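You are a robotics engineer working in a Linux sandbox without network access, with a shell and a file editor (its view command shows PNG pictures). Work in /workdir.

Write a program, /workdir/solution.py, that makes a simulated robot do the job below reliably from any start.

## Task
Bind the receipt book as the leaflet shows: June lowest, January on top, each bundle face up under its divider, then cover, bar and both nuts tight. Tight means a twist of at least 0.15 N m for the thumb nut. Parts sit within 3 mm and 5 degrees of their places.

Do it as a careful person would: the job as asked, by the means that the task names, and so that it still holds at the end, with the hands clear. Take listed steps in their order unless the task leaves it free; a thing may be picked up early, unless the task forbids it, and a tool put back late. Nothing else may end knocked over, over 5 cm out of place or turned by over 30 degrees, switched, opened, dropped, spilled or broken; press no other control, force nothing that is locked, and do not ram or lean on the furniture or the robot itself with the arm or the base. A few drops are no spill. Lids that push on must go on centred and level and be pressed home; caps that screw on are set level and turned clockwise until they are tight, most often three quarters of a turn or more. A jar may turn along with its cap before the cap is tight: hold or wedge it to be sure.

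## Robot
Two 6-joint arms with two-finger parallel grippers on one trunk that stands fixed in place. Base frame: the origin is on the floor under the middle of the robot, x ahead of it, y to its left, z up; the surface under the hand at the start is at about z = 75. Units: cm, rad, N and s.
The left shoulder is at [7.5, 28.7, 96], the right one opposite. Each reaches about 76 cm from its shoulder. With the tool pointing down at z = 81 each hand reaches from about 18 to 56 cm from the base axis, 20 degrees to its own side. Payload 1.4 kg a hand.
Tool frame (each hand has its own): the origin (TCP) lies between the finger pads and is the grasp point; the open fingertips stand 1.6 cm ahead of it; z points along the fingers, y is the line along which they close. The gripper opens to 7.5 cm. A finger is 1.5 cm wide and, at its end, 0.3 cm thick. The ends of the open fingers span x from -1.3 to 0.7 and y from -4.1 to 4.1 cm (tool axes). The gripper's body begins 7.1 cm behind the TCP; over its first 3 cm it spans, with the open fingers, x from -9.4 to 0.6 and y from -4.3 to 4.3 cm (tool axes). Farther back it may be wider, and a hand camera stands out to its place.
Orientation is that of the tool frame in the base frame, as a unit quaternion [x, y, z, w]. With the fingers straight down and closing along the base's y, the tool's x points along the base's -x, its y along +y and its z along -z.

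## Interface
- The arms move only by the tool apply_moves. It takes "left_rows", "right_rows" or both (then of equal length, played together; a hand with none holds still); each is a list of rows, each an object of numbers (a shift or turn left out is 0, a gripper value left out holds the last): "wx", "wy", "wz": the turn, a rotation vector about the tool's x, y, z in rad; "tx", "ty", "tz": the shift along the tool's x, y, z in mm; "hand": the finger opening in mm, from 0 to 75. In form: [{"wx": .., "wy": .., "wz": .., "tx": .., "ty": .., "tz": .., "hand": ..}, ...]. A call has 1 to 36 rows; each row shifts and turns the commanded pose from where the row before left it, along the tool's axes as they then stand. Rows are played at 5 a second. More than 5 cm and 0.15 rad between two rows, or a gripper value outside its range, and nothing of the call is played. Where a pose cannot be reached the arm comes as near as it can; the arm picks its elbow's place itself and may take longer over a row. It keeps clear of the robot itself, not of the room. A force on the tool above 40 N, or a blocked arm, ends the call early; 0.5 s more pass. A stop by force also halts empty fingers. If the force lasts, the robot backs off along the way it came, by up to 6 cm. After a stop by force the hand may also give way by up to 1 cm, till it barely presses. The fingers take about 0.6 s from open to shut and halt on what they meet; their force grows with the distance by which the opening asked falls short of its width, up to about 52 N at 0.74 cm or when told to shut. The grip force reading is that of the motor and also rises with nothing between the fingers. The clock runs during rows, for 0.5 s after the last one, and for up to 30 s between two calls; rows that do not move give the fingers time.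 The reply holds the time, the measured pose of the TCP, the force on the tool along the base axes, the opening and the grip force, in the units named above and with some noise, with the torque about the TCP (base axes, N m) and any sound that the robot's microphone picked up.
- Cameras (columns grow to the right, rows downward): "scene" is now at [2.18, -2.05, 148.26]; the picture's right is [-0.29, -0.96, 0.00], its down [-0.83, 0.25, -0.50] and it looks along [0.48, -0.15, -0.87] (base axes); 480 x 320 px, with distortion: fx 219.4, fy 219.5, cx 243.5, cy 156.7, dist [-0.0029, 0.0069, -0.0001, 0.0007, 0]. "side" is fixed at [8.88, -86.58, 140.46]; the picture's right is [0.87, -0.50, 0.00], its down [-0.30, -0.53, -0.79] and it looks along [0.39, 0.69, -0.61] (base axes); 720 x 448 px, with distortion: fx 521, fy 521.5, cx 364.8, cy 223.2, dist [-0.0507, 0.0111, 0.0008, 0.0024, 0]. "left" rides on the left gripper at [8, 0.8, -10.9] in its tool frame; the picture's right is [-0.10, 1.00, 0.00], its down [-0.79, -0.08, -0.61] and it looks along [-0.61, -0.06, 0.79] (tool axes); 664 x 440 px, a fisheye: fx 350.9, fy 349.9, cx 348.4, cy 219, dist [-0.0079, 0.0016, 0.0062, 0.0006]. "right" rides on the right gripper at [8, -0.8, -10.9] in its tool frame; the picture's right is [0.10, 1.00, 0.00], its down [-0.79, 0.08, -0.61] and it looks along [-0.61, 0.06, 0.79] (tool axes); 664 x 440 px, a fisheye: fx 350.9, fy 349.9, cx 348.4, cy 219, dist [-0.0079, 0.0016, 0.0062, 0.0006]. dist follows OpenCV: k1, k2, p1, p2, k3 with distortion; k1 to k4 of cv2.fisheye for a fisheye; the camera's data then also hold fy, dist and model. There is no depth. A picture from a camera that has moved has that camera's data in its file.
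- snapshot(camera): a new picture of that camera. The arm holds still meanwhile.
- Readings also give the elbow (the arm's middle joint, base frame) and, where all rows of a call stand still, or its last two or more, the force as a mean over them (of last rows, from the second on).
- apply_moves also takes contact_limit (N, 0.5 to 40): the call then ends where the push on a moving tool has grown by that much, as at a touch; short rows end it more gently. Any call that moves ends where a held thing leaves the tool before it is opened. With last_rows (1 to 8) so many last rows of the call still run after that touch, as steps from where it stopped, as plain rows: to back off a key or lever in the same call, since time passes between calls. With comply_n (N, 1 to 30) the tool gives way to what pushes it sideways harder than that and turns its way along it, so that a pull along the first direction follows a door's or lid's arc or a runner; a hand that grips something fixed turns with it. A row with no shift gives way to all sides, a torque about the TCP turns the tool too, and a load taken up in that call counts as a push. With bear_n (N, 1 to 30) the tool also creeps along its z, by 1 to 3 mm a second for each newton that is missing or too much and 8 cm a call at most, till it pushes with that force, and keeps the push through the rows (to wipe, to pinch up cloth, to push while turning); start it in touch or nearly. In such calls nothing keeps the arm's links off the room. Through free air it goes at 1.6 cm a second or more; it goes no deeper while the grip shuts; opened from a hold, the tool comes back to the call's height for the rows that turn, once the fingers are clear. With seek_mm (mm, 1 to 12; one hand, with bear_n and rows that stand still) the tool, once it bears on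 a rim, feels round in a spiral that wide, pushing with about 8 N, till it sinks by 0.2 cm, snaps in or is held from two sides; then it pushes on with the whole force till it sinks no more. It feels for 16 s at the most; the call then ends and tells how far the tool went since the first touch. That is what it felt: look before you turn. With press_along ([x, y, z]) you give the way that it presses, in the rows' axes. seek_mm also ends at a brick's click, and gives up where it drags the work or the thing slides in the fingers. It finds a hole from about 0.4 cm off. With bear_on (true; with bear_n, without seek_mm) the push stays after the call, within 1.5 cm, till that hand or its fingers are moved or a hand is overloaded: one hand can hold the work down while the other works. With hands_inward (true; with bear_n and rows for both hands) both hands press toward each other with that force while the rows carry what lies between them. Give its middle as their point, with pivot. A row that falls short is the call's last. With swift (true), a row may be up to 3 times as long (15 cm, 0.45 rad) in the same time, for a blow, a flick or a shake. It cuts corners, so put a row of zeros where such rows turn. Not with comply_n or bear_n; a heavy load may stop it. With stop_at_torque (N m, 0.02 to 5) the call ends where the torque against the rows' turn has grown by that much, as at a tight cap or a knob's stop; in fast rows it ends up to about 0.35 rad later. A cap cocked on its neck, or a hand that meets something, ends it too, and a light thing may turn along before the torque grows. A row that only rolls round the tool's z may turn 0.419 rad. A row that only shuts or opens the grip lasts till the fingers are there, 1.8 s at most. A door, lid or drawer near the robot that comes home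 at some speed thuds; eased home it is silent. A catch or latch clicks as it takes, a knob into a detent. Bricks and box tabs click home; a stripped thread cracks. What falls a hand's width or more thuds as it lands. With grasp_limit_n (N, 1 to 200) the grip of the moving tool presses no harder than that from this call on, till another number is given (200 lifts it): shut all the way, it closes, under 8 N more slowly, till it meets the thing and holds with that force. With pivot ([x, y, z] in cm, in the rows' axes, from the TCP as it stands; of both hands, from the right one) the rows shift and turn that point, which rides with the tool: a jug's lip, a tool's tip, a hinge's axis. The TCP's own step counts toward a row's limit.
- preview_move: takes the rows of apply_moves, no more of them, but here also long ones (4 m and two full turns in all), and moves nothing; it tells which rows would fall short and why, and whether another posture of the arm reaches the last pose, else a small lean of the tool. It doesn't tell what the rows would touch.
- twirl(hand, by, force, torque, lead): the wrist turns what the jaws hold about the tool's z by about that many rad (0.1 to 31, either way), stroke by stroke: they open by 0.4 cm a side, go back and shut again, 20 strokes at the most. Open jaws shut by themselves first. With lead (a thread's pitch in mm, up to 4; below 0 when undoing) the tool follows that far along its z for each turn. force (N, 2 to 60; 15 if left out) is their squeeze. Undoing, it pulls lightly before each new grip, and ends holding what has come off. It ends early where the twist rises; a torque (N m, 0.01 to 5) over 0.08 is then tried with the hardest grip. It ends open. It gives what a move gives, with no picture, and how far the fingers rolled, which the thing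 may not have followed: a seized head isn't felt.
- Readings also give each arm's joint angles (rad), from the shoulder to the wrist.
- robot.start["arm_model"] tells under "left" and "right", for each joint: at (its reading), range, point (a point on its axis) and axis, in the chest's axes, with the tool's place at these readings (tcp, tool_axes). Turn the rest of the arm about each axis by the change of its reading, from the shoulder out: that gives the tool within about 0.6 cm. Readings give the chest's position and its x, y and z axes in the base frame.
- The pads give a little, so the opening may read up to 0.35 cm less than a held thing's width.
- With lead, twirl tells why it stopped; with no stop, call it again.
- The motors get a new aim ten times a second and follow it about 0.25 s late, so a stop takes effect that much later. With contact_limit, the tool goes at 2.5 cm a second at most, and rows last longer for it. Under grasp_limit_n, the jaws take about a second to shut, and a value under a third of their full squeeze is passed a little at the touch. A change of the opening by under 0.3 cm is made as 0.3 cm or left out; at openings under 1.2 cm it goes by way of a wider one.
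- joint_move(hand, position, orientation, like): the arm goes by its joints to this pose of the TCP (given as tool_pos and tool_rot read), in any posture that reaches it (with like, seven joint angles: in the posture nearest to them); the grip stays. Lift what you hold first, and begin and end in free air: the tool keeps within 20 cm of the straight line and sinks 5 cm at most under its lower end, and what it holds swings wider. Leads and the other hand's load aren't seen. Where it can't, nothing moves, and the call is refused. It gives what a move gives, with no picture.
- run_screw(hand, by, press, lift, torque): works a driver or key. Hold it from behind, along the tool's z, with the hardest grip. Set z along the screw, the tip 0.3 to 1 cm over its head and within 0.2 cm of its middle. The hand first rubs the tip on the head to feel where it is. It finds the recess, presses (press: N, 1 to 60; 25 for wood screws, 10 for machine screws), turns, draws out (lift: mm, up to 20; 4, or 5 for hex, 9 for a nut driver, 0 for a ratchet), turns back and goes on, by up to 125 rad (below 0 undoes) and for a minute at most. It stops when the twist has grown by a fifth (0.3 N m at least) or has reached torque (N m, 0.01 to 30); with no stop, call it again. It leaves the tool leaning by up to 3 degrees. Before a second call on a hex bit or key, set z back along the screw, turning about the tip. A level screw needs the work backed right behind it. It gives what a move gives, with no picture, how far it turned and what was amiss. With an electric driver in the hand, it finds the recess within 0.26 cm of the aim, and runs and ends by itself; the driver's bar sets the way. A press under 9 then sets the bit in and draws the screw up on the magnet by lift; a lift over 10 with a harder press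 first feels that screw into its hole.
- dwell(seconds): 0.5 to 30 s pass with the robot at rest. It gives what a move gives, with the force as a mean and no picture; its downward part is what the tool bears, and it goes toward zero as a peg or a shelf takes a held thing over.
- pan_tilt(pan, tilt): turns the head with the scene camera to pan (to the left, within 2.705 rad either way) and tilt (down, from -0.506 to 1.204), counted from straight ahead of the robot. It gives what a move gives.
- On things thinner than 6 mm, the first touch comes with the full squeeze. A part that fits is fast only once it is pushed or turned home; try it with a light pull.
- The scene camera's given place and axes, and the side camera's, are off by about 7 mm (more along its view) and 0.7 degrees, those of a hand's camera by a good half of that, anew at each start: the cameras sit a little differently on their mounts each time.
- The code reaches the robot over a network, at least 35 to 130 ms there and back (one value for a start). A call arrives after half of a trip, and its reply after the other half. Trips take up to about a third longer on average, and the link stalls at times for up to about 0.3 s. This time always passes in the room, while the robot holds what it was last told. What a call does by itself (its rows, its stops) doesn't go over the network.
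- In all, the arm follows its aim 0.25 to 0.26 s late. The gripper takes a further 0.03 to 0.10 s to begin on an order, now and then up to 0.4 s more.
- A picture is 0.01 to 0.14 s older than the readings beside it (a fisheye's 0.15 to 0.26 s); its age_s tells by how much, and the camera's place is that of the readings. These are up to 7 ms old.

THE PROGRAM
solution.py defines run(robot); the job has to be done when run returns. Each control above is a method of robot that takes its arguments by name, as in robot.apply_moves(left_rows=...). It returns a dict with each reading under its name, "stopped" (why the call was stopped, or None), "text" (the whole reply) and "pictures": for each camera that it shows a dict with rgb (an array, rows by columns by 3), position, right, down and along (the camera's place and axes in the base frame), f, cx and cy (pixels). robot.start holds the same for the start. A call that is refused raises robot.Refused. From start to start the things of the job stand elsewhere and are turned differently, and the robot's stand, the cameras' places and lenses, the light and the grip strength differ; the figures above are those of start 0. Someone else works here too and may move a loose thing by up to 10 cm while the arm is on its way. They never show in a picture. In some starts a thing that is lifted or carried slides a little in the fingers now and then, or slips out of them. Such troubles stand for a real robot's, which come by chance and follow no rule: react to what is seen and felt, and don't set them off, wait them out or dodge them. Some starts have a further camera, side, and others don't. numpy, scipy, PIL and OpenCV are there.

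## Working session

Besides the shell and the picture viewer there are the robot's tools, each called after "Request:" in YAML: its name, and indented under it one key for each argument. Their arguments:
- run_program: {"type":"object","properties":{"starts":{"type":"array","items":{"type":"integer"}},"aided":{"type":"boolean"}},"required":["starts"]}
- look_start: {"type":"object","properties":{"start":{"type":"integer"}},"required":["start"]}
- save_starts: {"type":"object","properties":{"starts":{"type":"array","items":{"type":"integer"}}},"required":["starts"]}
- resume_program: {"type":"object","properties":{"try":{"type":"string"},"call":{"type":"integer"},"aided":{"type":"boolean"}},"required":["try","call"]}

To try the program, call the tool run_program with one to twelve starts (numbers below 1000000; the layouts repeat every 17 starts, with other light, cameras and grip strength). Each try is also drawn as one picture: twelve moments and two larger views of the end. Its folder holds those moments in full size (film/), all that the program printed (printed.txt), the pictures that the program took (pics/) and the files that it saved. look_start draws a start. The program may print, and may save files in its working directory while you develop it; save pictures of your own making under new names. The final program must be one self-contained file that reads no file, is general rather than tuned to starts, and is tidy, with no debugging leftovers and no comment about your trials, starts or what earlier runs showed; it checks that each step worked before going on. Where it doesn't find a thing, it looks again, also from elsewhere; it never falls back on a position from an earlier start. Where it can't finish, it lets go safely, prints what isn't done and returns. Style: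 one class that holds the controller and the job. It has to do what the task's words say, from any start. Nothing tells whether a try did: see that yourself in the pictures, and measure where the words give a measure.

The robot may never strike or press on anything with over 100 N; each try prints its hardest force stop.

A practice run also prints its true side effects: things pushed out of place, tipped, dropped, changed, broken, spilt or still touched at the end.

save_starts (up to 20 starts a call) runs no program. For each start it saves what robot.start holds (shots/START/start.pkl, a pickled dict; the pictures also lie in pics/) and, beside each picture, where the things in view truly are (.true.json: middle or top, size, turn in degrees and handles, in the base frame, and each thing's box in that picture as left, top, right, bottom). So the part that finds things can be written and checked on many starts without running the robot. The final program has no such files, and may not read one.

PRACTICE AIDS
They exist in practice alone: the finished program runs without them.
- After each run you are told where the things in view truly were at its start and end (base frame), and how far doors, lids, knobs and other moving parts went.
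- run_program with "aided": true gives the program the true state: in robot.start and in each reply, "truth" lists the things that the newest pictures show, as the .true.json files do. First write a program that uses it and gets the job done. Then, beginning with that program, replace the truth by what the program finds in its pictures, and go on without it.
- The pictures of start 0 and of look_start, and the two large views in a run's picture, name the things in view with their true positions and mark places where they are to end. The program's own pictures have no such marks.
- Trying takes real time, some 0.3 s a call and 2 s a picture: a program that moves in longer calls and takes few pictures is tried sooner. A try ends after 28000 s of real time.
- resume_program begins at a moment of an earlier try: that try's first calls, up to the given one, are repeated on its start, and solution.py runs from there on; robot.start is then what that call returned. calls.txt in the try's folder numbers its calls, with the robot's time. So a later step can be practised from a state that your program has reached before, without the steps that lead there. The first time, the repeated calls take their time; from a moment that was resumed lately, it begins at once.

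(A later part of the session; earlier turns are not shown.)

```bash
cd /workdir && cat src/d_job.py
```

```text
    def recognise(self, view, thing, found):
        """Whether what was found is this very thing, and face up."""
        if not found or thing.name not in FACES + ["board"]:
            return bool(found)
        rivals = [name for name in FACES + ["board"] if name not in [t.name for t in self.stack[:-1]]]
        own = likeness(view, found.pose, thing.name)
        return own > 0.2 and own > max(likeness(view, found.pose, name) for name in rivals) - 0.1

    def sweep(self, view, thing, heights):
        """Looks through a whole view for the thing, however it is turned and whatever it lies on."""
        turns = {"nut": [0.0], "bar": 0.05 * np.arange(-31, 32)}.get(thing.kind, 0.07 * np.arange(-45, 45))
        others = [t for t in self.things.values() if t.name != thing.name and t.kind == thing.kind == "nut"]
        best = None
        for under in heights:
            around = looked_at(view, under + SIZE[thing.kind][2])
            for guess in detect(view, thing.kind, around, 20, turns, 12):
                found = best_fit(view, thing.kind, [guess.pose], ROUGH if thing.kind == "nut" else LOOSE, [(9, 5, 3, 2)])
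                if (found and found.seen > 0.7 and found.worst > 0.4 and found.quality > (best.quality if best else 0.75)
                        and not any(apart(t.pose, found.pose) < 2 for t in others)
                        and self.recognise(view, thing, found)):
                    best = found
        return best

    def search(self, thing, heights=None):
        """Looks for a thing where it last was, then over the whole desk; heights are what it may lie on."""
        heights = heights or [DESK + 0.3, RISER, RISER + 1.2, BOOK + self.stack_height()]
        x, y = self.things["board"].pose[:2, 3]
        side = 1 if thing.kind in ("nut", "bundle") else -1
        places = [(x + dx, y + side * dy) for dy in (36, 24, 12, 0, 48, -12, -24, -36, -48) for dx in (-10, 0, 10, -18)
                  if x + dx > 22]
        if thing.pose is not None:
            last = thing.pose[:2, 3]
            places = [last] + sorted(places, key=lambda place: norm(place - last))
        for x, y in places:
            arm = self.arms[int(y < 0)]
            self.make_room(arm)
            self.travel(arm, within_reach(arm, tool_at(x, y, TRAY, lean=min(0.3, (x - 33) / 50)) @ at(z=-13.5)))
            self.open(arm)
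            found = self.sweep(self.look(arm), thing, heights)
            if found:
                thing.pose, thing.lost = found.pose, False
                return
        raise LookupError(f"the {thing.name} was not found")

    # ------------------------------------------------------------ taking and putting

    def stack_height(self):
        return sum(SIZE[thing.kind][2] for thing in self.stack if thing.kind != "nut")

    def ways_to_carry(self, thing, source, target, awkward):
        """The arms and grips that take the thing from source to target; after a miss, at another place on it."""
        kind = thing.kind
        shifts, yaws = ([0], [0]) if kind == "nut" else (np.roll([0, 1.5, -2.0, 3.0], -thing.misses), [0, np.pi])
        arms = sorted(self.arms, key=lambda arm: apart(arm.base, source))
        for shift, lean, arm, yaw in product(shifts[:2], LEANS, arms, yaws):
            grip = grip_for(kind, lean, shift, yaw)
            start, end = facing(arm, kind, source) @ grip, facing(arm, kind, target) @ grip
            if (reaches(arm, end, start, at(z=3) @ start)
                    and (awkward or clear_of_book(inv(self.things["board"].pose) @ start))):
                yield arm, grip

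    def way_to_book(self, thing, source, awkward):
        """As above for the book. Only an awkward way leans the hand far or uses up the arm's reach."""
        hover = self.things["board"].pose @ on_posts(thing, POST_HEIGHT + 1.0)
        for arm, grip in self.ways_to_carry(thing, source, hover, awkward):
            if awkward or lean_of(grip) < 0.39 and reaches(arm, at(0.7) @ facing(arm, thing.kind, hover) @ grip):
                return arm, grip
        return None

    def spots_for(self, thing):
        """Free places near the book where the thing can be laid down and taken again."""
        book, spots = self.things["board"].pose, self.free_spots
        desk = [level(book @ at(-16, y), DESK) for y in (0, 2, -2)]
        if thing.kind == "bar":
            spots = [between(a, b, 0.5) @ at(yaw=np.pi / 2) for a, b in combinations(spots, 2) if apart(a, b) < 9]
        spots = sorted(spots, key=lambda spot: apart(spot, book @ at(-8)))
        spots = {"nut": desk + spots, "bundle": spots + desk}.get(thing.kind, spots)
        return [spot @ at(z=SIZE[thing.kind][2]) for spot in spots
                if abs(spot[1, 3]) < 15 and not any(in_the_way(spot, thing.kind, t) for t in self.things.values())]

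    def plan(self, thing):
        """The arm, grip and spot for the thing's next move: to the book, or to a spot from which that works."""
        book = self.things["board"].pose
        moves = list(product((False, True), [None] + self.spots_for(thing)))
        if in_the_way(book, "board", thing):
            moves.sort(key=lambda move: move[1] is None)
        for awkward, spot in moves:
            way = self.way_to_book(thing, thing.pose if spot is None else spot, awkward)
            if way and spot is None:
                return *way, None
            for arm, grip in self.ways_to_carry(thing, thing.pose, spot, awkward) if way else []:
                if clear_of_book(inv(book) @ facing(arm, thing.kind, spot) @ grip):
                    return arm, grip, facing(arm, thing.kind, spot)
        raise LookupError(f"the {thing.name} is out of reach")

    def inspect(self, arm, thing, grip, tops):
        """Tells whether the thing lies about where it is expected, and measures it; tops are its likely heights."""
        goal = at(z=5.0) @ thing.pose @ grip
        hidden = max(0.0, 18.0 - (goal @ arm.mount)[0, 3])
        self.make_room(arm)
        for shift in (at(hidden), at(hidden + 2, 2, 3)):
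            self.travel(arm, within_reach(arm, shift @ goal @ pose_of([0, 0, 0, 0, 0.04 * hidden, 0])))
            self.open(arm)
            view = self.look(arm)
            found = locate(view, thing.kind, thing.pose, 1.5, ROUGH if tilt_of(thing.pose) < 0.01 else LOOSE)
            if self.recognise(view, thing, found):
                thing.pose = level(found.pose) if tilt_of(found.pose) < 0.04 else found.pose
                for top in tops:
                    if abs(thing.pose[2, 3] - top) < (0.4 if thing.kind == "nut" else 0.15):
                        thing.pose = slid_to(view, thing.pose, top)
                return True
        return False

    def pick(self, arm, thing, grip):
        goal = thing.pose @ grip
        self.move(arm, at(z=3.2) @ goal, pace=1.5)
        self.open(arm, opening_for(thing.kind))
        self.sink(arm, at(z=1.3) @ goal, 1.2, 0.2)
        self.move(arm, goal, pace=0.5, free=False)
        self.shut(arm, GRIP_FORCE[thing.kind])
        arm.holds, arm.grip = thing, at(z=(self.tool(arm) - goal)[2, 3]) @ grip
        if abs(arm.gap - SIZE[thing.kind][1]) > 0.6:
            thing.misses += 1
            raise RuntimeError(f"the fingers missed the {thing.name}")
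        self.move(arm, at(z=4.0) @ goal, pace=1.0)

    def look_at_held(self, arm, least=0.62):
        """Measures how the thing sits in the fingers."""
        view, thing, best = self.look(arm), arm.holds, None
        nut = thing.kind == "nut"
        for pitch, rise in product([0] if nut else [0, 0.1, -0.1, 0.2, -0.2, 0.35, -0.35], (0, 0.35, -0.35)):
            expected = self.tool(arm) @ inv(arm.grip) @ pose_of([0, 0, rise, 0, pitch, 0])
            found = locate(view, thing.kind, expected, 2.0, AT_HEIGHT if nut else HELD, least)
            if found and (not best or found.quality > best.quality + 0.05):
                best = found
            if best and (nut or best.quality > least + 0.14 and best.worst > 0.2):
                break
        if not best:
            raise RuntimeError(f"the {thing.name} does not sit right in the fingers")
        self.dbg = best
        thing.pose, arm.grip = best.pose, inv(best.pose) @ self.tool(arm)
        return view

    def put_down(self, arm, spot):
        thing = arm.holds
        self.travel(arm, at(z=3.0) @ spot @ arm.grip)
        with suppress(RuntimeError):
            self.look_at_held(arm)
        self.sink(arm, at(z=0.7) @ spot @ arm.grip, 1.2, 0.2)
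        self.move(arm, spot @ arm.grip, pace=0.5, free=False)
        self.open(arm, opening_for(thing.kind))
        thing.pose = spot
        self.move(arm, at(z=4.0) @ spot @ arm.grip, pace=1.5)

    # ------------------------------------------------------------ the book

    def fit_posts(self, view, book, above, spread, which=(0, 1)):
        """The book's pose by what shows of these posts above the given height."""
        groups = edges("posts", carry(inv(book), view.pose[:3, 3]))
        shape = [(name, group[group[:, 2] > above]) for k, (name, group) in enumerate(groups)
                 if k // 2 in which and group[:, 2].max() > above]
        fits = [fit(view, shape, book @ at(x, y), spread, (3, 2), book) for x in (-0.1, 0.1) for y in (-0.12, 0, 0.12)]
        return max(fits, key=lambda f: f.quality + f.matched.mean() - 0.03 * f.strain)

    def top_of_book(self):
        """What the book shows from above, and its place in the book's frame."""
        top, barred = [self.things["board"], *self.stack[:len(FACES)]][-1], len(self.stack) > len(FACES)
        seat = at(z=self.stack_height() - barred * SIZE["bar"][2])
        return Record(name=top.name, kind="barred" if barred else top.kind, pose=self.things["board"].pose @ seat), seat

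    def see_book(self, arm, view):
        """Measures the book by its top part and the posts; tells whether both are as expected."""
        top, seat = self.top_of_book()
        found = locate(view, top.kind, top.pose, 2.0, ROUGH)
        if not found or abs((found.pose - top.pose)[2, 3]) > 0.7 or tilt_of(found.pose) > 0.05:
            return False
        book = slid_to(view, level(found.pose), BOOK + seat[2, 3]) @ inv(seat)
        bare = (0, 1)[:len(ORDER) - len(self.stack)]
        if bare:
            posts = self.fit_posts(view, book, self.stack_height() + 0.1, (0.25, 0.2, 0.1, 0.001, 0.001, 0.015), bare)
            self.dbg = found, posts
            if posts.quality < 0.35:
                return False
            book = posts.pose
        self.things["board"].pose, self.book_seen_by = book, arm
        return True

    def look_at_book(self, arm, lean):
        board = self.things["board"]
        for attempt, shift in enumerate([at(-2.5), at(-4, 0, 3), at(-3, -2, 2)] * 2):
            if attempt == 3:
                top, seat = self.top_of_book()
                self.search(top, [top.pose[2, 3] - SIZE[top.kind][2]])
                board.pose = level(top.pose @ inv(seat), BOOK)
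            height = max(POST_HEIGHT + 2.7, self.stack_height() + 5.5)
            self.make_room(arm)
            self.travel(arm, within_reach(arm, shift @ board.pose @ tool_at(z=height, lean=min(lean, 0.25))))
            self.open(arm)
            if self.see_book(arm, self.look(arm)):
                return
        raise RuntimeError("the book is not as it was left")

    def thread(self, arm, on_tips):
        """Brings the held thing over the posts and a little way down them; on_tips is its pose as it meets them."""
        thing = arm.holds

        def over_tips(height, x=0.0, y=0.0):
            return at(x, y, height) @ on_tips @ arm.grip

        def depth():
            return (over_tips(0) - self.tool(arm))[2, 3]

        for x, y in np.array(PECKS) * (0.6 if thing.kind == "nut" else 1.0):
            self.sink(arm, over_tips(0.35, x, y), 0.9, 0.07)
            self.note(arm, 'hover', x, y)
            self.move(arm, over_tips(-1.0, x, y), pace=0.2, free=False)
            self.note(arm, 'down', x, y)
            if thing.kind == "nut" and depth() < 0.3:
                arm.grip = at(z=-depth()) @ arm.grip
                self.look_at_held(arm)
            for radius in (0.13, 0.26):
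                if depth() < 0.45:
                    ring = [*arc(x, y, 0, radius, count=8)[[*range(8), 0], :2], (x, y)]
                    self.move(arm, *[over_tips(-1.0, *place) for place in ring], pace=0.15, free=False)
                    self.note(arm, 'stirred', x, y)
            if depth() > 0.45:
                return
            self.move(arm, over_tips(1.5), pace=1.0, free=False)
            self.look_at_held(arm)
        raise RuntimeError(f"the {thing.name} did not go onto the posts")

    def lay_on_stack(self, arm):
        """Threads the held part, checks that the posts stand through it and lets it down."""
        thing, book, height = arm.holds, self.things["board"].pose, self.stack_height()

        def down_to(underside):
            return book @ on_posts(thing, underside) @ arm.grip

        self.travel(arm, down_to(POST_HEIGHT + 1.5))
        self.look_at_held(arm)
        self.thread(arm, book @ on_posts(thing, POST_HEIGHT))
        self.move(arm, down_to(max(POST_HEIGHT - 1.7, height + 0.5)), pace=0.4, free=False)
        view = self.look_at_held(arm, 0.5)
        holes = carry(inv(book) @ thing.pose @ inv(on_posts(thing, 0)), np.c_[POSTS, [0, 0]])[:, 2].max()
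        posts = self.fit_posts(view, book, min(holes + SIZE[thing.kind][2], POST_HEIGHT - 0.5), (0.15, 0.15, 0.1, 0.002, 0.002, 0.02))
        log('   threaded %.2f' % (holes - POST_HEIGHT), 'posts q %.2f' % posts.quality, show(inv(book) @ posts.pose))
        if holes > POST_HEIGHT - 0.45 or posts.quality < 0.3:
            raise RuntimeError(f"the {thing.name} is not on both posts")
        tips = carry(arm.grip, [(x, y, FINGERTIP) for x in (-0.5, 0.6) for y in (-arm.gap / 2, arm.gap / 2)])
        under = height + max(0.05, 0.1 - tips[:, 2].min() - SIZE[thing.kind][2])
        while not clear_of_posts(on_posts(thing, under) @ arm.grip):
            under += 0.1
        if holes - under > 1.5:
            self.move(arm, down_to(under + 0.7), pace=0.6)
        self.move(arm, down_to(under), pace=0.4, free=False)
        self.open(arm, SIZE[thing.kind][1] + 1.4)
        self.stack.append(thing)
        self.move(arm, down_to(max(under + 2.0, POST_HEIGHT + 0.8)), pace=1.5)
        self.look_at_book(arm, lean_of(arm.grip))

    # ------------------------------------------------------------ the nuts

    def set_nut(self, arm):
        """Sets the held nut on its post and leaves it there, down at the thread."""
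        nut, book = arm.holds, self.things["board"].pose
        tip = facing(arm, "nut", book @ on_posts(nut, POST_HEIGHT))
        low, high = turning_range(arm, tip, arm.grip)
        tip = tip @ at(yaw=np.clip(-yaw_of(tip), low, high))
        self.travel(arm, at(z=1.6) @ tip @ arm.grip)
        post = self.fit_posts(self.look_at_held(arm), book, self.stack_height() + 0.1,
                              (0.1, 0.1, 0.01, 0.001, 0.001, 0.001), [int(nut.name == "far nut")])
        log('   tip q %.2f' % post.quality, show(inv(book) @ post.pose))
        if post.quality < 0.4:
            raise RuntimeError("the post is not where it was")
        self.thread(arm, tip)
        self.open(arm, opening_for("nut"))
        self.stack.append(nut)

    def way_to_turn(self, axis):
        """The arm, its grip on a nut and the turns at which each stroke starts and ends."""
        ways = []
        for arm, lean in product(self.arms, LEANS):
            grip = grip_for("nut", lean)
            low, high = turning_range(arm, facing(arm, "nut", axis), grip)
            sweep = min(high - low, 2.1)
            start = np.clip(sweep / 2, low + sweep, high)
            if sweep > 0.55:
                ways.append((sweep - 2 * abs(lean - 0.22) - 0.02 * apart(arm.base, axis), arm, grip, start, start - sweep))
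        if not ways:
            raise LookupError("a post is out of reach")
        return max(ways, key=lambda way: way[0])[1:]

    def stroke(self, arm, nut, grip, start, end, final):
        """Turns the nut clockwise, bearing down so that the book stays put; tells whether the twist stopped it."""
        press, spin, torque = (4.5, 0.02, 0.3) if final else (2.5, 0.08, 0.12)

        def held(turn, depth=0.0):
            return nut.pose @ at(z=-depth, yaw=turn) @ grip

        def turned():
            return yaw_of(inv(nut.pose) @ self.tool(arm))

        if final:
            start, end = (start + end) / 2 + 0.3, (start + end) / 2 - 0.3
        self.move(arm, *map(held, np.linspace(turned(), start, 12)))
        self.move(arm, held(start))
        self.note2(arm, nut, grip, 'open')
        self.shut(arm, 200)
        if abs(arm.gap - SIZE["nut"][1]) > 0.5:
            raise RuntimeError(f"the fingers missed the {nut.name}")
        self.move(arm, held(start, press), pace=0.8, free=False)
        self.note2(arm, nut, grip, 'pressed')
        rows = self.rows_to(arm, [held(turn, press) for turn in np.linspace(start, end, 12)], 1.0, spin)
        stopped = self.play(arm, rows, False, stop_at_torque=torque)
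        self.note2(arm, nut, grip, 'turned')
        self.move(arm, held(turned()), pace=0.8, free=False)
        self.open(arm, opening_for("nut"))
        return "torque" in str(stopped)

    def reach_for_nut(self, nut, rise):
        """Brings the open fingers round a nut on its post, which stands about rise above the bar."""
        for _ in range(2):
            axis = self.things["board"].pose @ on_posts(nut, self.stack_height() + rise)
            arm, grip, start, end = self.way_to_turn(axis)
            log('== turn', nut.name, arm.side, 'lean %.0f' % np.degrees(lean_of(grip)), start, end)
            nut.pose = facing(arm, "nut", axis)
            if self.inspect(arm, nut, grip, [axis[2, 3]]):
                nut.pose = level(nut.pose, axis[2, 3] - rise)
                self.open(arm, opening_for("nut"))
                self.move(arm, nut.pose @ grip, pace=1.0)
                return arm, grip, start, end
            self.look_at_book(arm, lean_of(grip))
        self.stack.remove(nut)
        nut.lost = True
        raise RuntimeError(f"the {nut.name} is not on its post")

    def tighten(self, nut):
        """Runs the nut down till it resists, then till it stands the full twist; tells whether it had to be turned."""
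        snug = nut.name in self.done
        arm, grip, start, end = self.reach_for_nut(nut, -0.2 if snug else 0.25)
        for count in range(int(50 / (start - end))):
            stopped = self.stroke(arm, nut, grip, start, end, snug)
            if stopped and snug:
                self.move(arm, at(z=4) @ self.tool(arm), pace=1.0)
                return count > 0
            snug = stopped
        raise RuntimeError(f"the {nut.name} does not get tight")

    # ------------------------------------------------------------ the job

    def fetch(self, thing):
        """Takes the thing up with a hand that reaches the book, passing it on by way of a free spot if need be."""
        for _ in range(8):
            arm, grip, spot = self.plan(thing)
            log('==', thing.name, arm.side, 'lean %.0f' % np.degrees(np.arcsin(grip[0, 2])), 'relay' if spot is not None else '')
            if spot is None and self.book_seen_by is not arm:
                self.look_at_book(arm, lean_of(grip))
            expected = thing.pose = facing(arm, thing.kind, thing.pose)
            if not self.inspect(arm, thing, grip, np.add([DESK, TRAY, RISER], SIZE[thing.kind][2])):
                self.search(thing)
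            elif apart(expected, thing.pose) < 1.0 and reaches(arm, thing.pose @ grip):
                thing.origin = thing.pose
                self.pick(arm, thing, grip)
                left = thing.origin @ at(z=-SIZE[thing.kind][2])
                if thing.name in FACES and abs(left[2, 3] - RISER) < 0.3 and all(apart(left, s) > 3 for s in self.free_spots):
                    self.free_spots.append(level(left, RISER))
                if spot is None:
                    return arm
                self.put_down(arm, spot)
        raise RuntimeError(f"the {thing.name} could not be taken")

    def let_go(self):
        """Gets both hands free and up; what a hand still holds goes back to where it came from."""
        for arm in self.arms:
            thing = arm.holds
            if thing:
                self.play(arm, [{}], False)
                thing.pose, thing.lost = self.tool(arm) @ inv(arm.grip), True
                if abs(arm.gap - SIZE[thing.kind][1]) < 0.6:
                    self.move(arm, at(z=max(0.5, CRUISE - self.tool(arm)[2, 3])) @ self.tool(arm), pace=0.6, free=False)
                    self.put_down(arm, thing.origin)
                    thing.lost = False
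            self.open(arm)
            if self.tool(arm)[2, 3] < CRUISE - 1:
                self.move(arm, at(z=CRUISE - self.tool(arm)[2, 3]) @ self.tool(arm), pace=1.0, free=False)

    def add(self, name):
        """Puts a thing in its place on the book, starting over when a step does not work; tells if it was not there yet."""
        thing = self.things.setdefault(name, make_thing(name))
        for _ in range(7):
            try:
                if thing.lost:
                    self.search(thing)
                    seat = self.things["board"].pose @ on_posts(thing, self.stack_height())
                    if (abs(vector_of(inv(seat) @ thing.pose)) < [0.6, 0.4, 0.7, 0.06, 0.06, 0.06]).all():
                        self.stack.append(thing)
                if thing not in self.stack:
                    (self.set_nut if thing.kind == "nut" else self.lay_on_stack)(self.fetch(thing))
                return thing.kind != "nut" or self.tighten(thing)
            except RuntimeError as trouble:
                log('TROUBLE', trouble)
                self.book_seen_by = None
                self.let_go()
        raise RuntimeError(f"the {name} could not be put in place")

    def do_job(self):
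        try:
            self.survey()
            for name in ORDER:
                self.add(name)
                self.done.append(name)
            # The second nut squeezes the stack further, which may leave the first one slack.
            for name in 2 * NUTS:
                if not self.add(name):
                    break
        except (RuntimeError, LookupError, self.robot.Refused) as trouble:
            left = [name for name in ORDER if name not in self.done] or ["last check of the nuts"]
            print(f"Stopped: {trouble}. Not done: {', '.join(left)}.")
            with suppress(RuntimeError, self.robot.Refused):
                self.let_go()
        for arm in self.arms:
            with suppress(RuntimeError, self.robot.Refused):
                self.park(arm)


def run(robot):
    Binder(robot).do_job()
```

```bash
cd /workdir && cat src/dev.py src/hooks.py src/m_stack.py src/m_strip.py src/m_nut.py; cat tools/sum.sh tools/ed.py tools/ev.py; ls runs | tail -30; nproc
```

```text
# ======================= development wrapper =======================
import pickle, os, sys, traceback, time
np.set_printoptions(linewidth=200, suppress=True, precision=2)
COL = dict(purple='June', blue='May', green='April', yellow='March', orange='February', pink='January')
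def conv(ts):
    out = {}
    for t in ts:
        n = t['name']; k = [k for k in ('bundle', 'divider', 'cover', 'bar', 'board', 'nut') if k in n]
        if not k or 'centre' not in t: continue
        k = k[0]; name = (COL[n.split()[0]] + ' ' + k) if k in ('bundle', 'divider') else k
        P = at(t['centre'][0], t['centre'][1], 75.7 if k == 'board' else t['foot_top_z'][1], np.radians(t.get('yaw', -90) + 90))
        out[name] = P @ at(0.6 if k == 'divider' else 0.55) if k in ('divider', 'board') else P
    return out
LOG = None; EV = []
def log(*a):
    global LOG
    if LOG is None: LOG = open('log.txt', 'w')
    print('[%d %.0f]' % (W.n, W.t), *a, file=LOG, flush=True)
class Wrap:
    def __init__(s, r):
        s.r = r; s.start = r.start; s.Refused = r.Refused; s.n = 0; s.t = 0; s.rec = []; s.truth = conv(r.start.get('truth', [])); s.last = r.start
    def __getattr__(s, k):
        f = getattr(s.r, k)
        def call(**kw):
            d = f(**kw); s.n += 1; s.t = d.get('time_s', s.t); s.truth.update(conv(d.get('truth', [])))
            e = {a: b for a, b in d.items() if a not in ('pictures', 'text') and (a != 'truth' or k == 'snapshot')}
            if k != 'apply_moves' or d['stopped']: e['text'] = d['text'][:1500]
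            e['pictures'] = {c: {a: b for a, b in p.items() if a != 'rgb'} for c, p in d.get('pictures', {}).items()}
            s.rec.append((k, kw, e))
            if 'left_tool_pos' in d: s.last = d
            odd = [(a, d[a]) for a in d if a not in s.start and a not in ('truth', 'every row is in reach', 'taken') and 'mean' not in a and 'allow a turn' not in a]
            if d.get('stopped') or odd: log('  !', k, d.get('stopped'), str(odd)[:300])
            return d
        return call
def err(name, P):
    if name not in W.truth: return ''
    v = vector_of(inv(W.truth[name]) @ P); return 'err ' + show(v)
def show(v):
    v = vector_of(v) if np.ndim(v) == 2 else v
    return '%.1f,%.1f,%.1fmm %.1f,%.1f,%.1fdeg' % (*(v[:3] * 10), *np.degrees(v[3:]))
def hook(name, after=None, before=None):
    f = getattr(Binder, name)
    def g(s, *a, **k):
        if before: before(s, *a, **k)
        r = f(s, *a, **k)
        if after: after(s, r, *a, **k)
        return r
    setattr(Binder, name, g)
def checkpoint(s, tag):
    os.makedirs('state', exist_ok=True)
    pickle.dump({k: v for k, v in vars(s).items() if k not in ('robot', 'views')}, open('state/%04d_%s.pkl' % (W.n, tag.replace(' ', '_')), 'wb'))
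def surveyed(s, r):
    for a in s.arms: log(a.side, 'errors/spread', (a.errors - ERROR_MEAN) / ERROR_SPREAD)
    log('missing', [n for n in ORDER if n not in s.things])
    if 'board' in W.truth:
        G = W.truth['board'] @ inv(s.things['board'].pose)
        log('gauge', err('board', s.things['board'].pose), 'wrong', [(n, err(n, G @ t.pose)) for n, t in s.things.items() if n in W.truth and t.pose is not None and apart(G @ t.pose, W.truth[n]) > .4])
    checkpoint(s, 'survey')
hook('survey', surveyed)
def resumed(W, f):
    b = Binder.__new__(Binder); vars(b).update(pickle.load(open(f, 'rb'))); b.robot = W; return b
def run(robot):
    global W
    W = Wrap(robot)
    try:
        main(W)
    except Exception:
        log(traceback.format_exc()); print(traceback.format_exc().splitlines()[-1])
    pickle.dump(EV, open('ev.pkl', 'wb'))
    pickle.dump(({k: ({c: {a: b for a, b in p.items() if a != 'rgb'} for c, p in v.items()} if k == 'pictures' else v) for k, v in robot.start.items()}, W.rec), open('rec.pkl', 'wb'))
def _book(s, r, arm, view):
    if r:
        f, p = s.dbg; log('   book', arm.side, 'top q %.2f w %.2f posts q %.2f w %.2f' % (f.quality, f.worst, p.quality, p.worst), 'top-in-book', show(inv(p.pose) @ f.pose), '|', show(p.pose))
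        EV.append(dict(ev='book', n=W.n, pose=view.pose, book=p.pose, top=f.pose, tool=s.tool(arm), gap=arm.gap, side=arm.side, stack=[t.name for t in s.stack], truth=dict(W.truth)))
    else: log('   book NOT SEEN')
hook('see_book', _book)
hook('inspect', lambda s, r, arm, t, *g: log('   inspect', r, show(inv(s.was) @ t.pose)), lambda s, arm, t, *g: setattr(s, 'was', t.pose))
hook('shut', lambda s, r, arm, f: log('   shut', arm.gap, W.last[arm.side + '_grasp_force']))
hook('pick', None, lambda s, arm, t, g: setattr(s, 'g0', g))
def _held(s, view, arm, *a):
    log('   held', show(s.g0 @ inv(arm.grip)), 'gap', arm.gap, 'q %.2f w %.2f' % (s.dbg.quality, s.dbg.worst))
    EV.append(dict(ev='held', n=W.n, pose=view.pose, name=arm.holds.name, tool=s.tool(arm), grip=arm.grip, g0=s.g0, gap=arm.gap, side=arm.side, truth=dict(W.truth)))
hook('look_at_held', _held)
hook('search', lambda s, r, t, *a: log('   searched', t.name, show(t.pose)))
hook('add', None, lambda s, n: checkpoint(s, n))
def _note(s, arm, tag, x=0, y=0):
    t = arm.holds; seat = on_posts(t, POST_HEIGHT)
    est = inv(s.things['board'].pose @ seat) @ s.tool(arm) @ inv(arm.grip); tr = ''
    if tag == 'hover' and W.truth:
        v = s.look(arm); k = 'nut' if t.kind == 'nut' else t.name
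        if k in W.truth: tr = 'true ' + show(inv(W.truth['board'] @ seat) @ W.truth[k])
        EV.append(dict(ev='hover', n=W.n, pose=v.pose, name=t.name, tool=s.tool(arm), grip=arm.grip, gap=arm.gap, side=arm.side, est=est, truth=dict(W.truth)))
    else: EV.append(dict(ev=tag, n=W.n, name=t.name, est=est))
    log('   ' + tag, '(%.2f %.2f)' % (x, y), show(est), 'F', arm.force, tr)
Binder.note = _note
def _note2(s, arm, nut, grip, tag):
    raw = ''
    s.count = getattr(s, 'count', 0) + (tag == 'turned')
    if tag == 'turned' and W.truth and (s.count % 3 == 1 or W.last.get('stopped') or s.done[-1:] == ['near nut']):
        W.snapshot(camera=arm.side)
        raw = [(q['centre'], q['yaw'], q['tilt']) for q in W.rec[-1][2].get('truth', []) if 'nut' in q['name'] or 'bar' in q['name']]
    log('   ' + tag, show(inv(nut.pose) @ s.tool(arm) @ inv(grip)), arm.force, arm.torque, arm.gap, raw)
Binder.note2 = _note2
hook('tighten', None, lambda s, n, **k: checkpoint(s, 'tighten'))
def main(W):
    Binder(W).do_job(); log('END')
def main(W):
    s = Binder(W); s.do_job(); log('END')
    if s.done[-1:] != ['near nut']: return
    checkpoint(s, 'end')
    nut = s.things['far nut']; arm, grip, start, end = s.reach_for_nut(nut, -.2); mid = (start + end) / 2
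    def held(turn, depth=0.0): return nut.pose @ at(z=-depth, yaw=turn) @ grip
    for press, torque in ((4.5, .45), (4.5, .7), (2.5, .7), (0, .7)):
        s.move(arm, held(mid + .3)); s.shut(arm, 200); s.move(arm, held(mid + .3, press), pace=.8, free=False); log('TEST', press, torque); s.note2(arm, nut, grip, 'pressed')
        for turn in np.arange(.22, -.2, -.08):
            st = s.play(arm, s.rows_to(arm, [held(mid + turn, press)], 1., .02), False); s.note2(arm, nut, grip, 'step')
            if abs(arm.torque[2]) > torque: break
        s.note2(arm, nut, grip, 'turned')
        s.move(arm, held(yaw_of(inv(nut.pose) @ s.tool(arm))), pace=.8, free=False); s.open(arm, 4.3)
    s.let_go()
def main(W):
    s = resumed(W, '/workdir/runs/012_start7/state/0077_hover.pkl'); arm = s.arms[0]
    t, book = arm.holds, s.things['board'].pose; lo, hi = -.75, 1.65; arm.grip = grip_for('nut', .2094)
    tip = book @ on_posts(t, POST_HEIGHT)
    def over(h, turn=hi, x=0, y=0): return facing(arm, 'nut', at(x, y, h) @ tip) @ at(yaw=turn) @ arm.grip
    def height(): return (s.tool(arm) @ inv(arm.grip) - tip)[2, 3]
    def tell(tag, touch=None):
        v = s.look(arm)
        if touch is not None:
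            P = s.tool(arm) @ inv(arm.grip); P[2, 3] -= touch * height()
            f = locate(v, 'nut', P, 1.0, (.5, .5, .01, .001, .001, .001)); arm.grip = inv(f.pose) @ s.tool(arm); log('  grip', show(s.g0 @ inv(arm.grip)), f.quality)
        est = inv(tip) @ s.tool(arm) @ inv(arm.grip)
        raw = [(q['centre'][:2] if 'board' in q['name'] else '', q['yaw'], q['tilt']) for q in W.rec[-1][2].get('truth', []) if 'nut' in q['name'] or 'board' in q['name']]
        log(tag, 'est', show(est).split()[0], 'true', show(inv(W.truth['board'] @ on_posts(t, POST_HEIGHT)) @ W.truth['nut']).split()[0], raw, arm.force, arm.torque, arm.gap)
    def down(x=0, y=0):
        s.move(arm, over(1.3), pace=.5, free=False); s.sink(arm, over(.35, hi, x, y), .9, .06); s.move(arm, over(-.8, hi, x, y), pace=.2, free=False)
    tell('hover', 0); down(.25); tell('down off', 1)
    down(); tell('A direct')
    down(.15); tell('B before')
    s.move(arm, *[over(-.8, hi, .15 + a / 50 * np.cos(a), a / 50 * np.sin(a)) for a in np.arange(0, 19, .5)], pace=.12, free=False); tell('B spiral')
    down(0, .25); tell('C before')
    along = s.tool(arm)[:3, :3].T @ -UP
    s.play(arm, [{}] * 10, False, bear_n=10, seek_mm=5, press_along=along.tolist()); log(W.last['text'][-400:]); tell('C seek')
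    if height() > -.1: return
    arm.command, arm.aim, arm.trim = read_pose(arm, arm.angles), arm.angles, 0 * arm.trim
    for k in range(4):
        h = height()
        s.move(arm, *[over(h - .6, a) for a in np.linspace(hi, lo, 12)], free=False); tell('stroke')
        h = height(); s.move(arm, over(h, lo), free=False)
        s.open(arm, 4.0); s.move(arm, *[over(h, a) for a in np.linspace(lo, hi, 12)]); tell('open')
        s.shut(arm, 10)
        if arm.gap < 2: return
#!/bin/bash
# compact summary of runs
for d in "$@"; do echo "--- $d"; awk '/==/{printf " |%s%s%s",substr($4,1,3),substr($5,1,1),($NF=="relay"?">":"")} / down \(/{printf " D"} /stirred/{printf "s"} /threaded/{printf " q%s",substr($7,3)} /NOT SEEN/{printf " NS"} /inspect False/{printf " IF"} /searched/{printf " se"} / turned /{printf "t"} /torque/{printf "!"} /TROUBLE/{printf " <%s %s>",$1,(/left the tool/?"SLIP":substr($0,index($0,"TROUBLE")+12,45))} /Error/{printf " %s",$0} /END/{printf " END%s",$2}' /workdir/runs/$d/log.txt; echo; done
class Ed:
    def __init__(s,f): s.f='/workdir/src/'+f; s.s=open(s.f).read()
    def __call__(s,a,b):
        assert s.s.count(a)==1,(s.s.count(a),a); s.s=s.s.replace(a,b); open(s.f,'w').write(s.s)
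    def span(s,a,b,new):
        assert s.s.count(a)==1,(s.s.count(a),a); i=s.s.index(a); j=s.s.index(b,i+1) if b else len(s.s); s.s=s.s[:i]+new+s.s[j:]; open(s.f,'w').write(s.s)
import sys; sys.path.insert(0,'/workdir/tools')
from replay import *
G=code(); globals().update({k:v for k,v in G.items() if not k.startswith('__') and k not in('log','run')})
def events(run):
    F=Fake('/workdir/runs/'+run); EV=pickle.load(open(F.run+'/ev.pkl','rb'))
    for e in EV:
        if 'pose' in e:
            i=max(k for k in F.files if k<e['n']); (c,p),=F.rec[i][2]['pictures'].items()
            v=make_view(dict(p,rgb=cv2.imread(F.files[i])[...,::-1].copy())); v.pose=e['pose']; e['file']=F.files[i]
            e['view']=without(v,[carry(e['tool'],h) for h in gripper_hulls(e['gap'])]+[PLATE])
        yield e
import re
_F={}
def view_at(run,n):
    """view of the last snapshot at or before call n"""
    if run not in _F:
        F=Fake('/workdir/runs/'+run); _F[run]=F,pickle.load(open(sorted(glob.glob(F.run+'/state/*'))[-1],'rb'))
    F,st=_F[run]; i=max(k for k in F.files if k<n); (c,p),=F.rec[i][2]['pictures'].items(); arm=st['arms'][c=='right']; e=F.rec[i-1][2]
    a=np.array(e[c+'_joint angles'])[JOINTS]; P=read_pose(arm,a); P[:3,3]=e[c+'_tool_pos']; a=solve_angles(arm,P,a,read_pose,-.01)[0]
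    v=make_view(dict(p,rgb=cv2.imread(F.files[i])[...,::-1].copy())); T=true_pose(arm,a); v.pose=T@camera_mount(arm); v.tool=T; v.arm=arm; v.angles=a; v.truth=conv(F.rec[i][2].get('truth',[])); v.gap=e[c+'_finger_gap']
    return without(v,[carry(T,h) for h in gripper_hulls(v.gap)]+[PLATE])
def lines(run,pat): return [(int(re.match(r'\[(\d+)',l).group(1)),l.strip()) for l in open('/workdir/runs/%s/log.txt'%run) if re.search(pat,l) and l[0]=='[']
006_start7
008_start0
008_start13
008_start2
008_start7
009_start0
009_start13
009_start2
009_start7
010_start13
011_start0
011_start13
011_start16
011_start6
011_start7
011_start8
012_start0
012_start13
012_start7
013_start7
014_start1
014_start2
014_start24
014_start8
015_start11
015_start17
015_start19
015_start25
015_start3
015_start30
2
```

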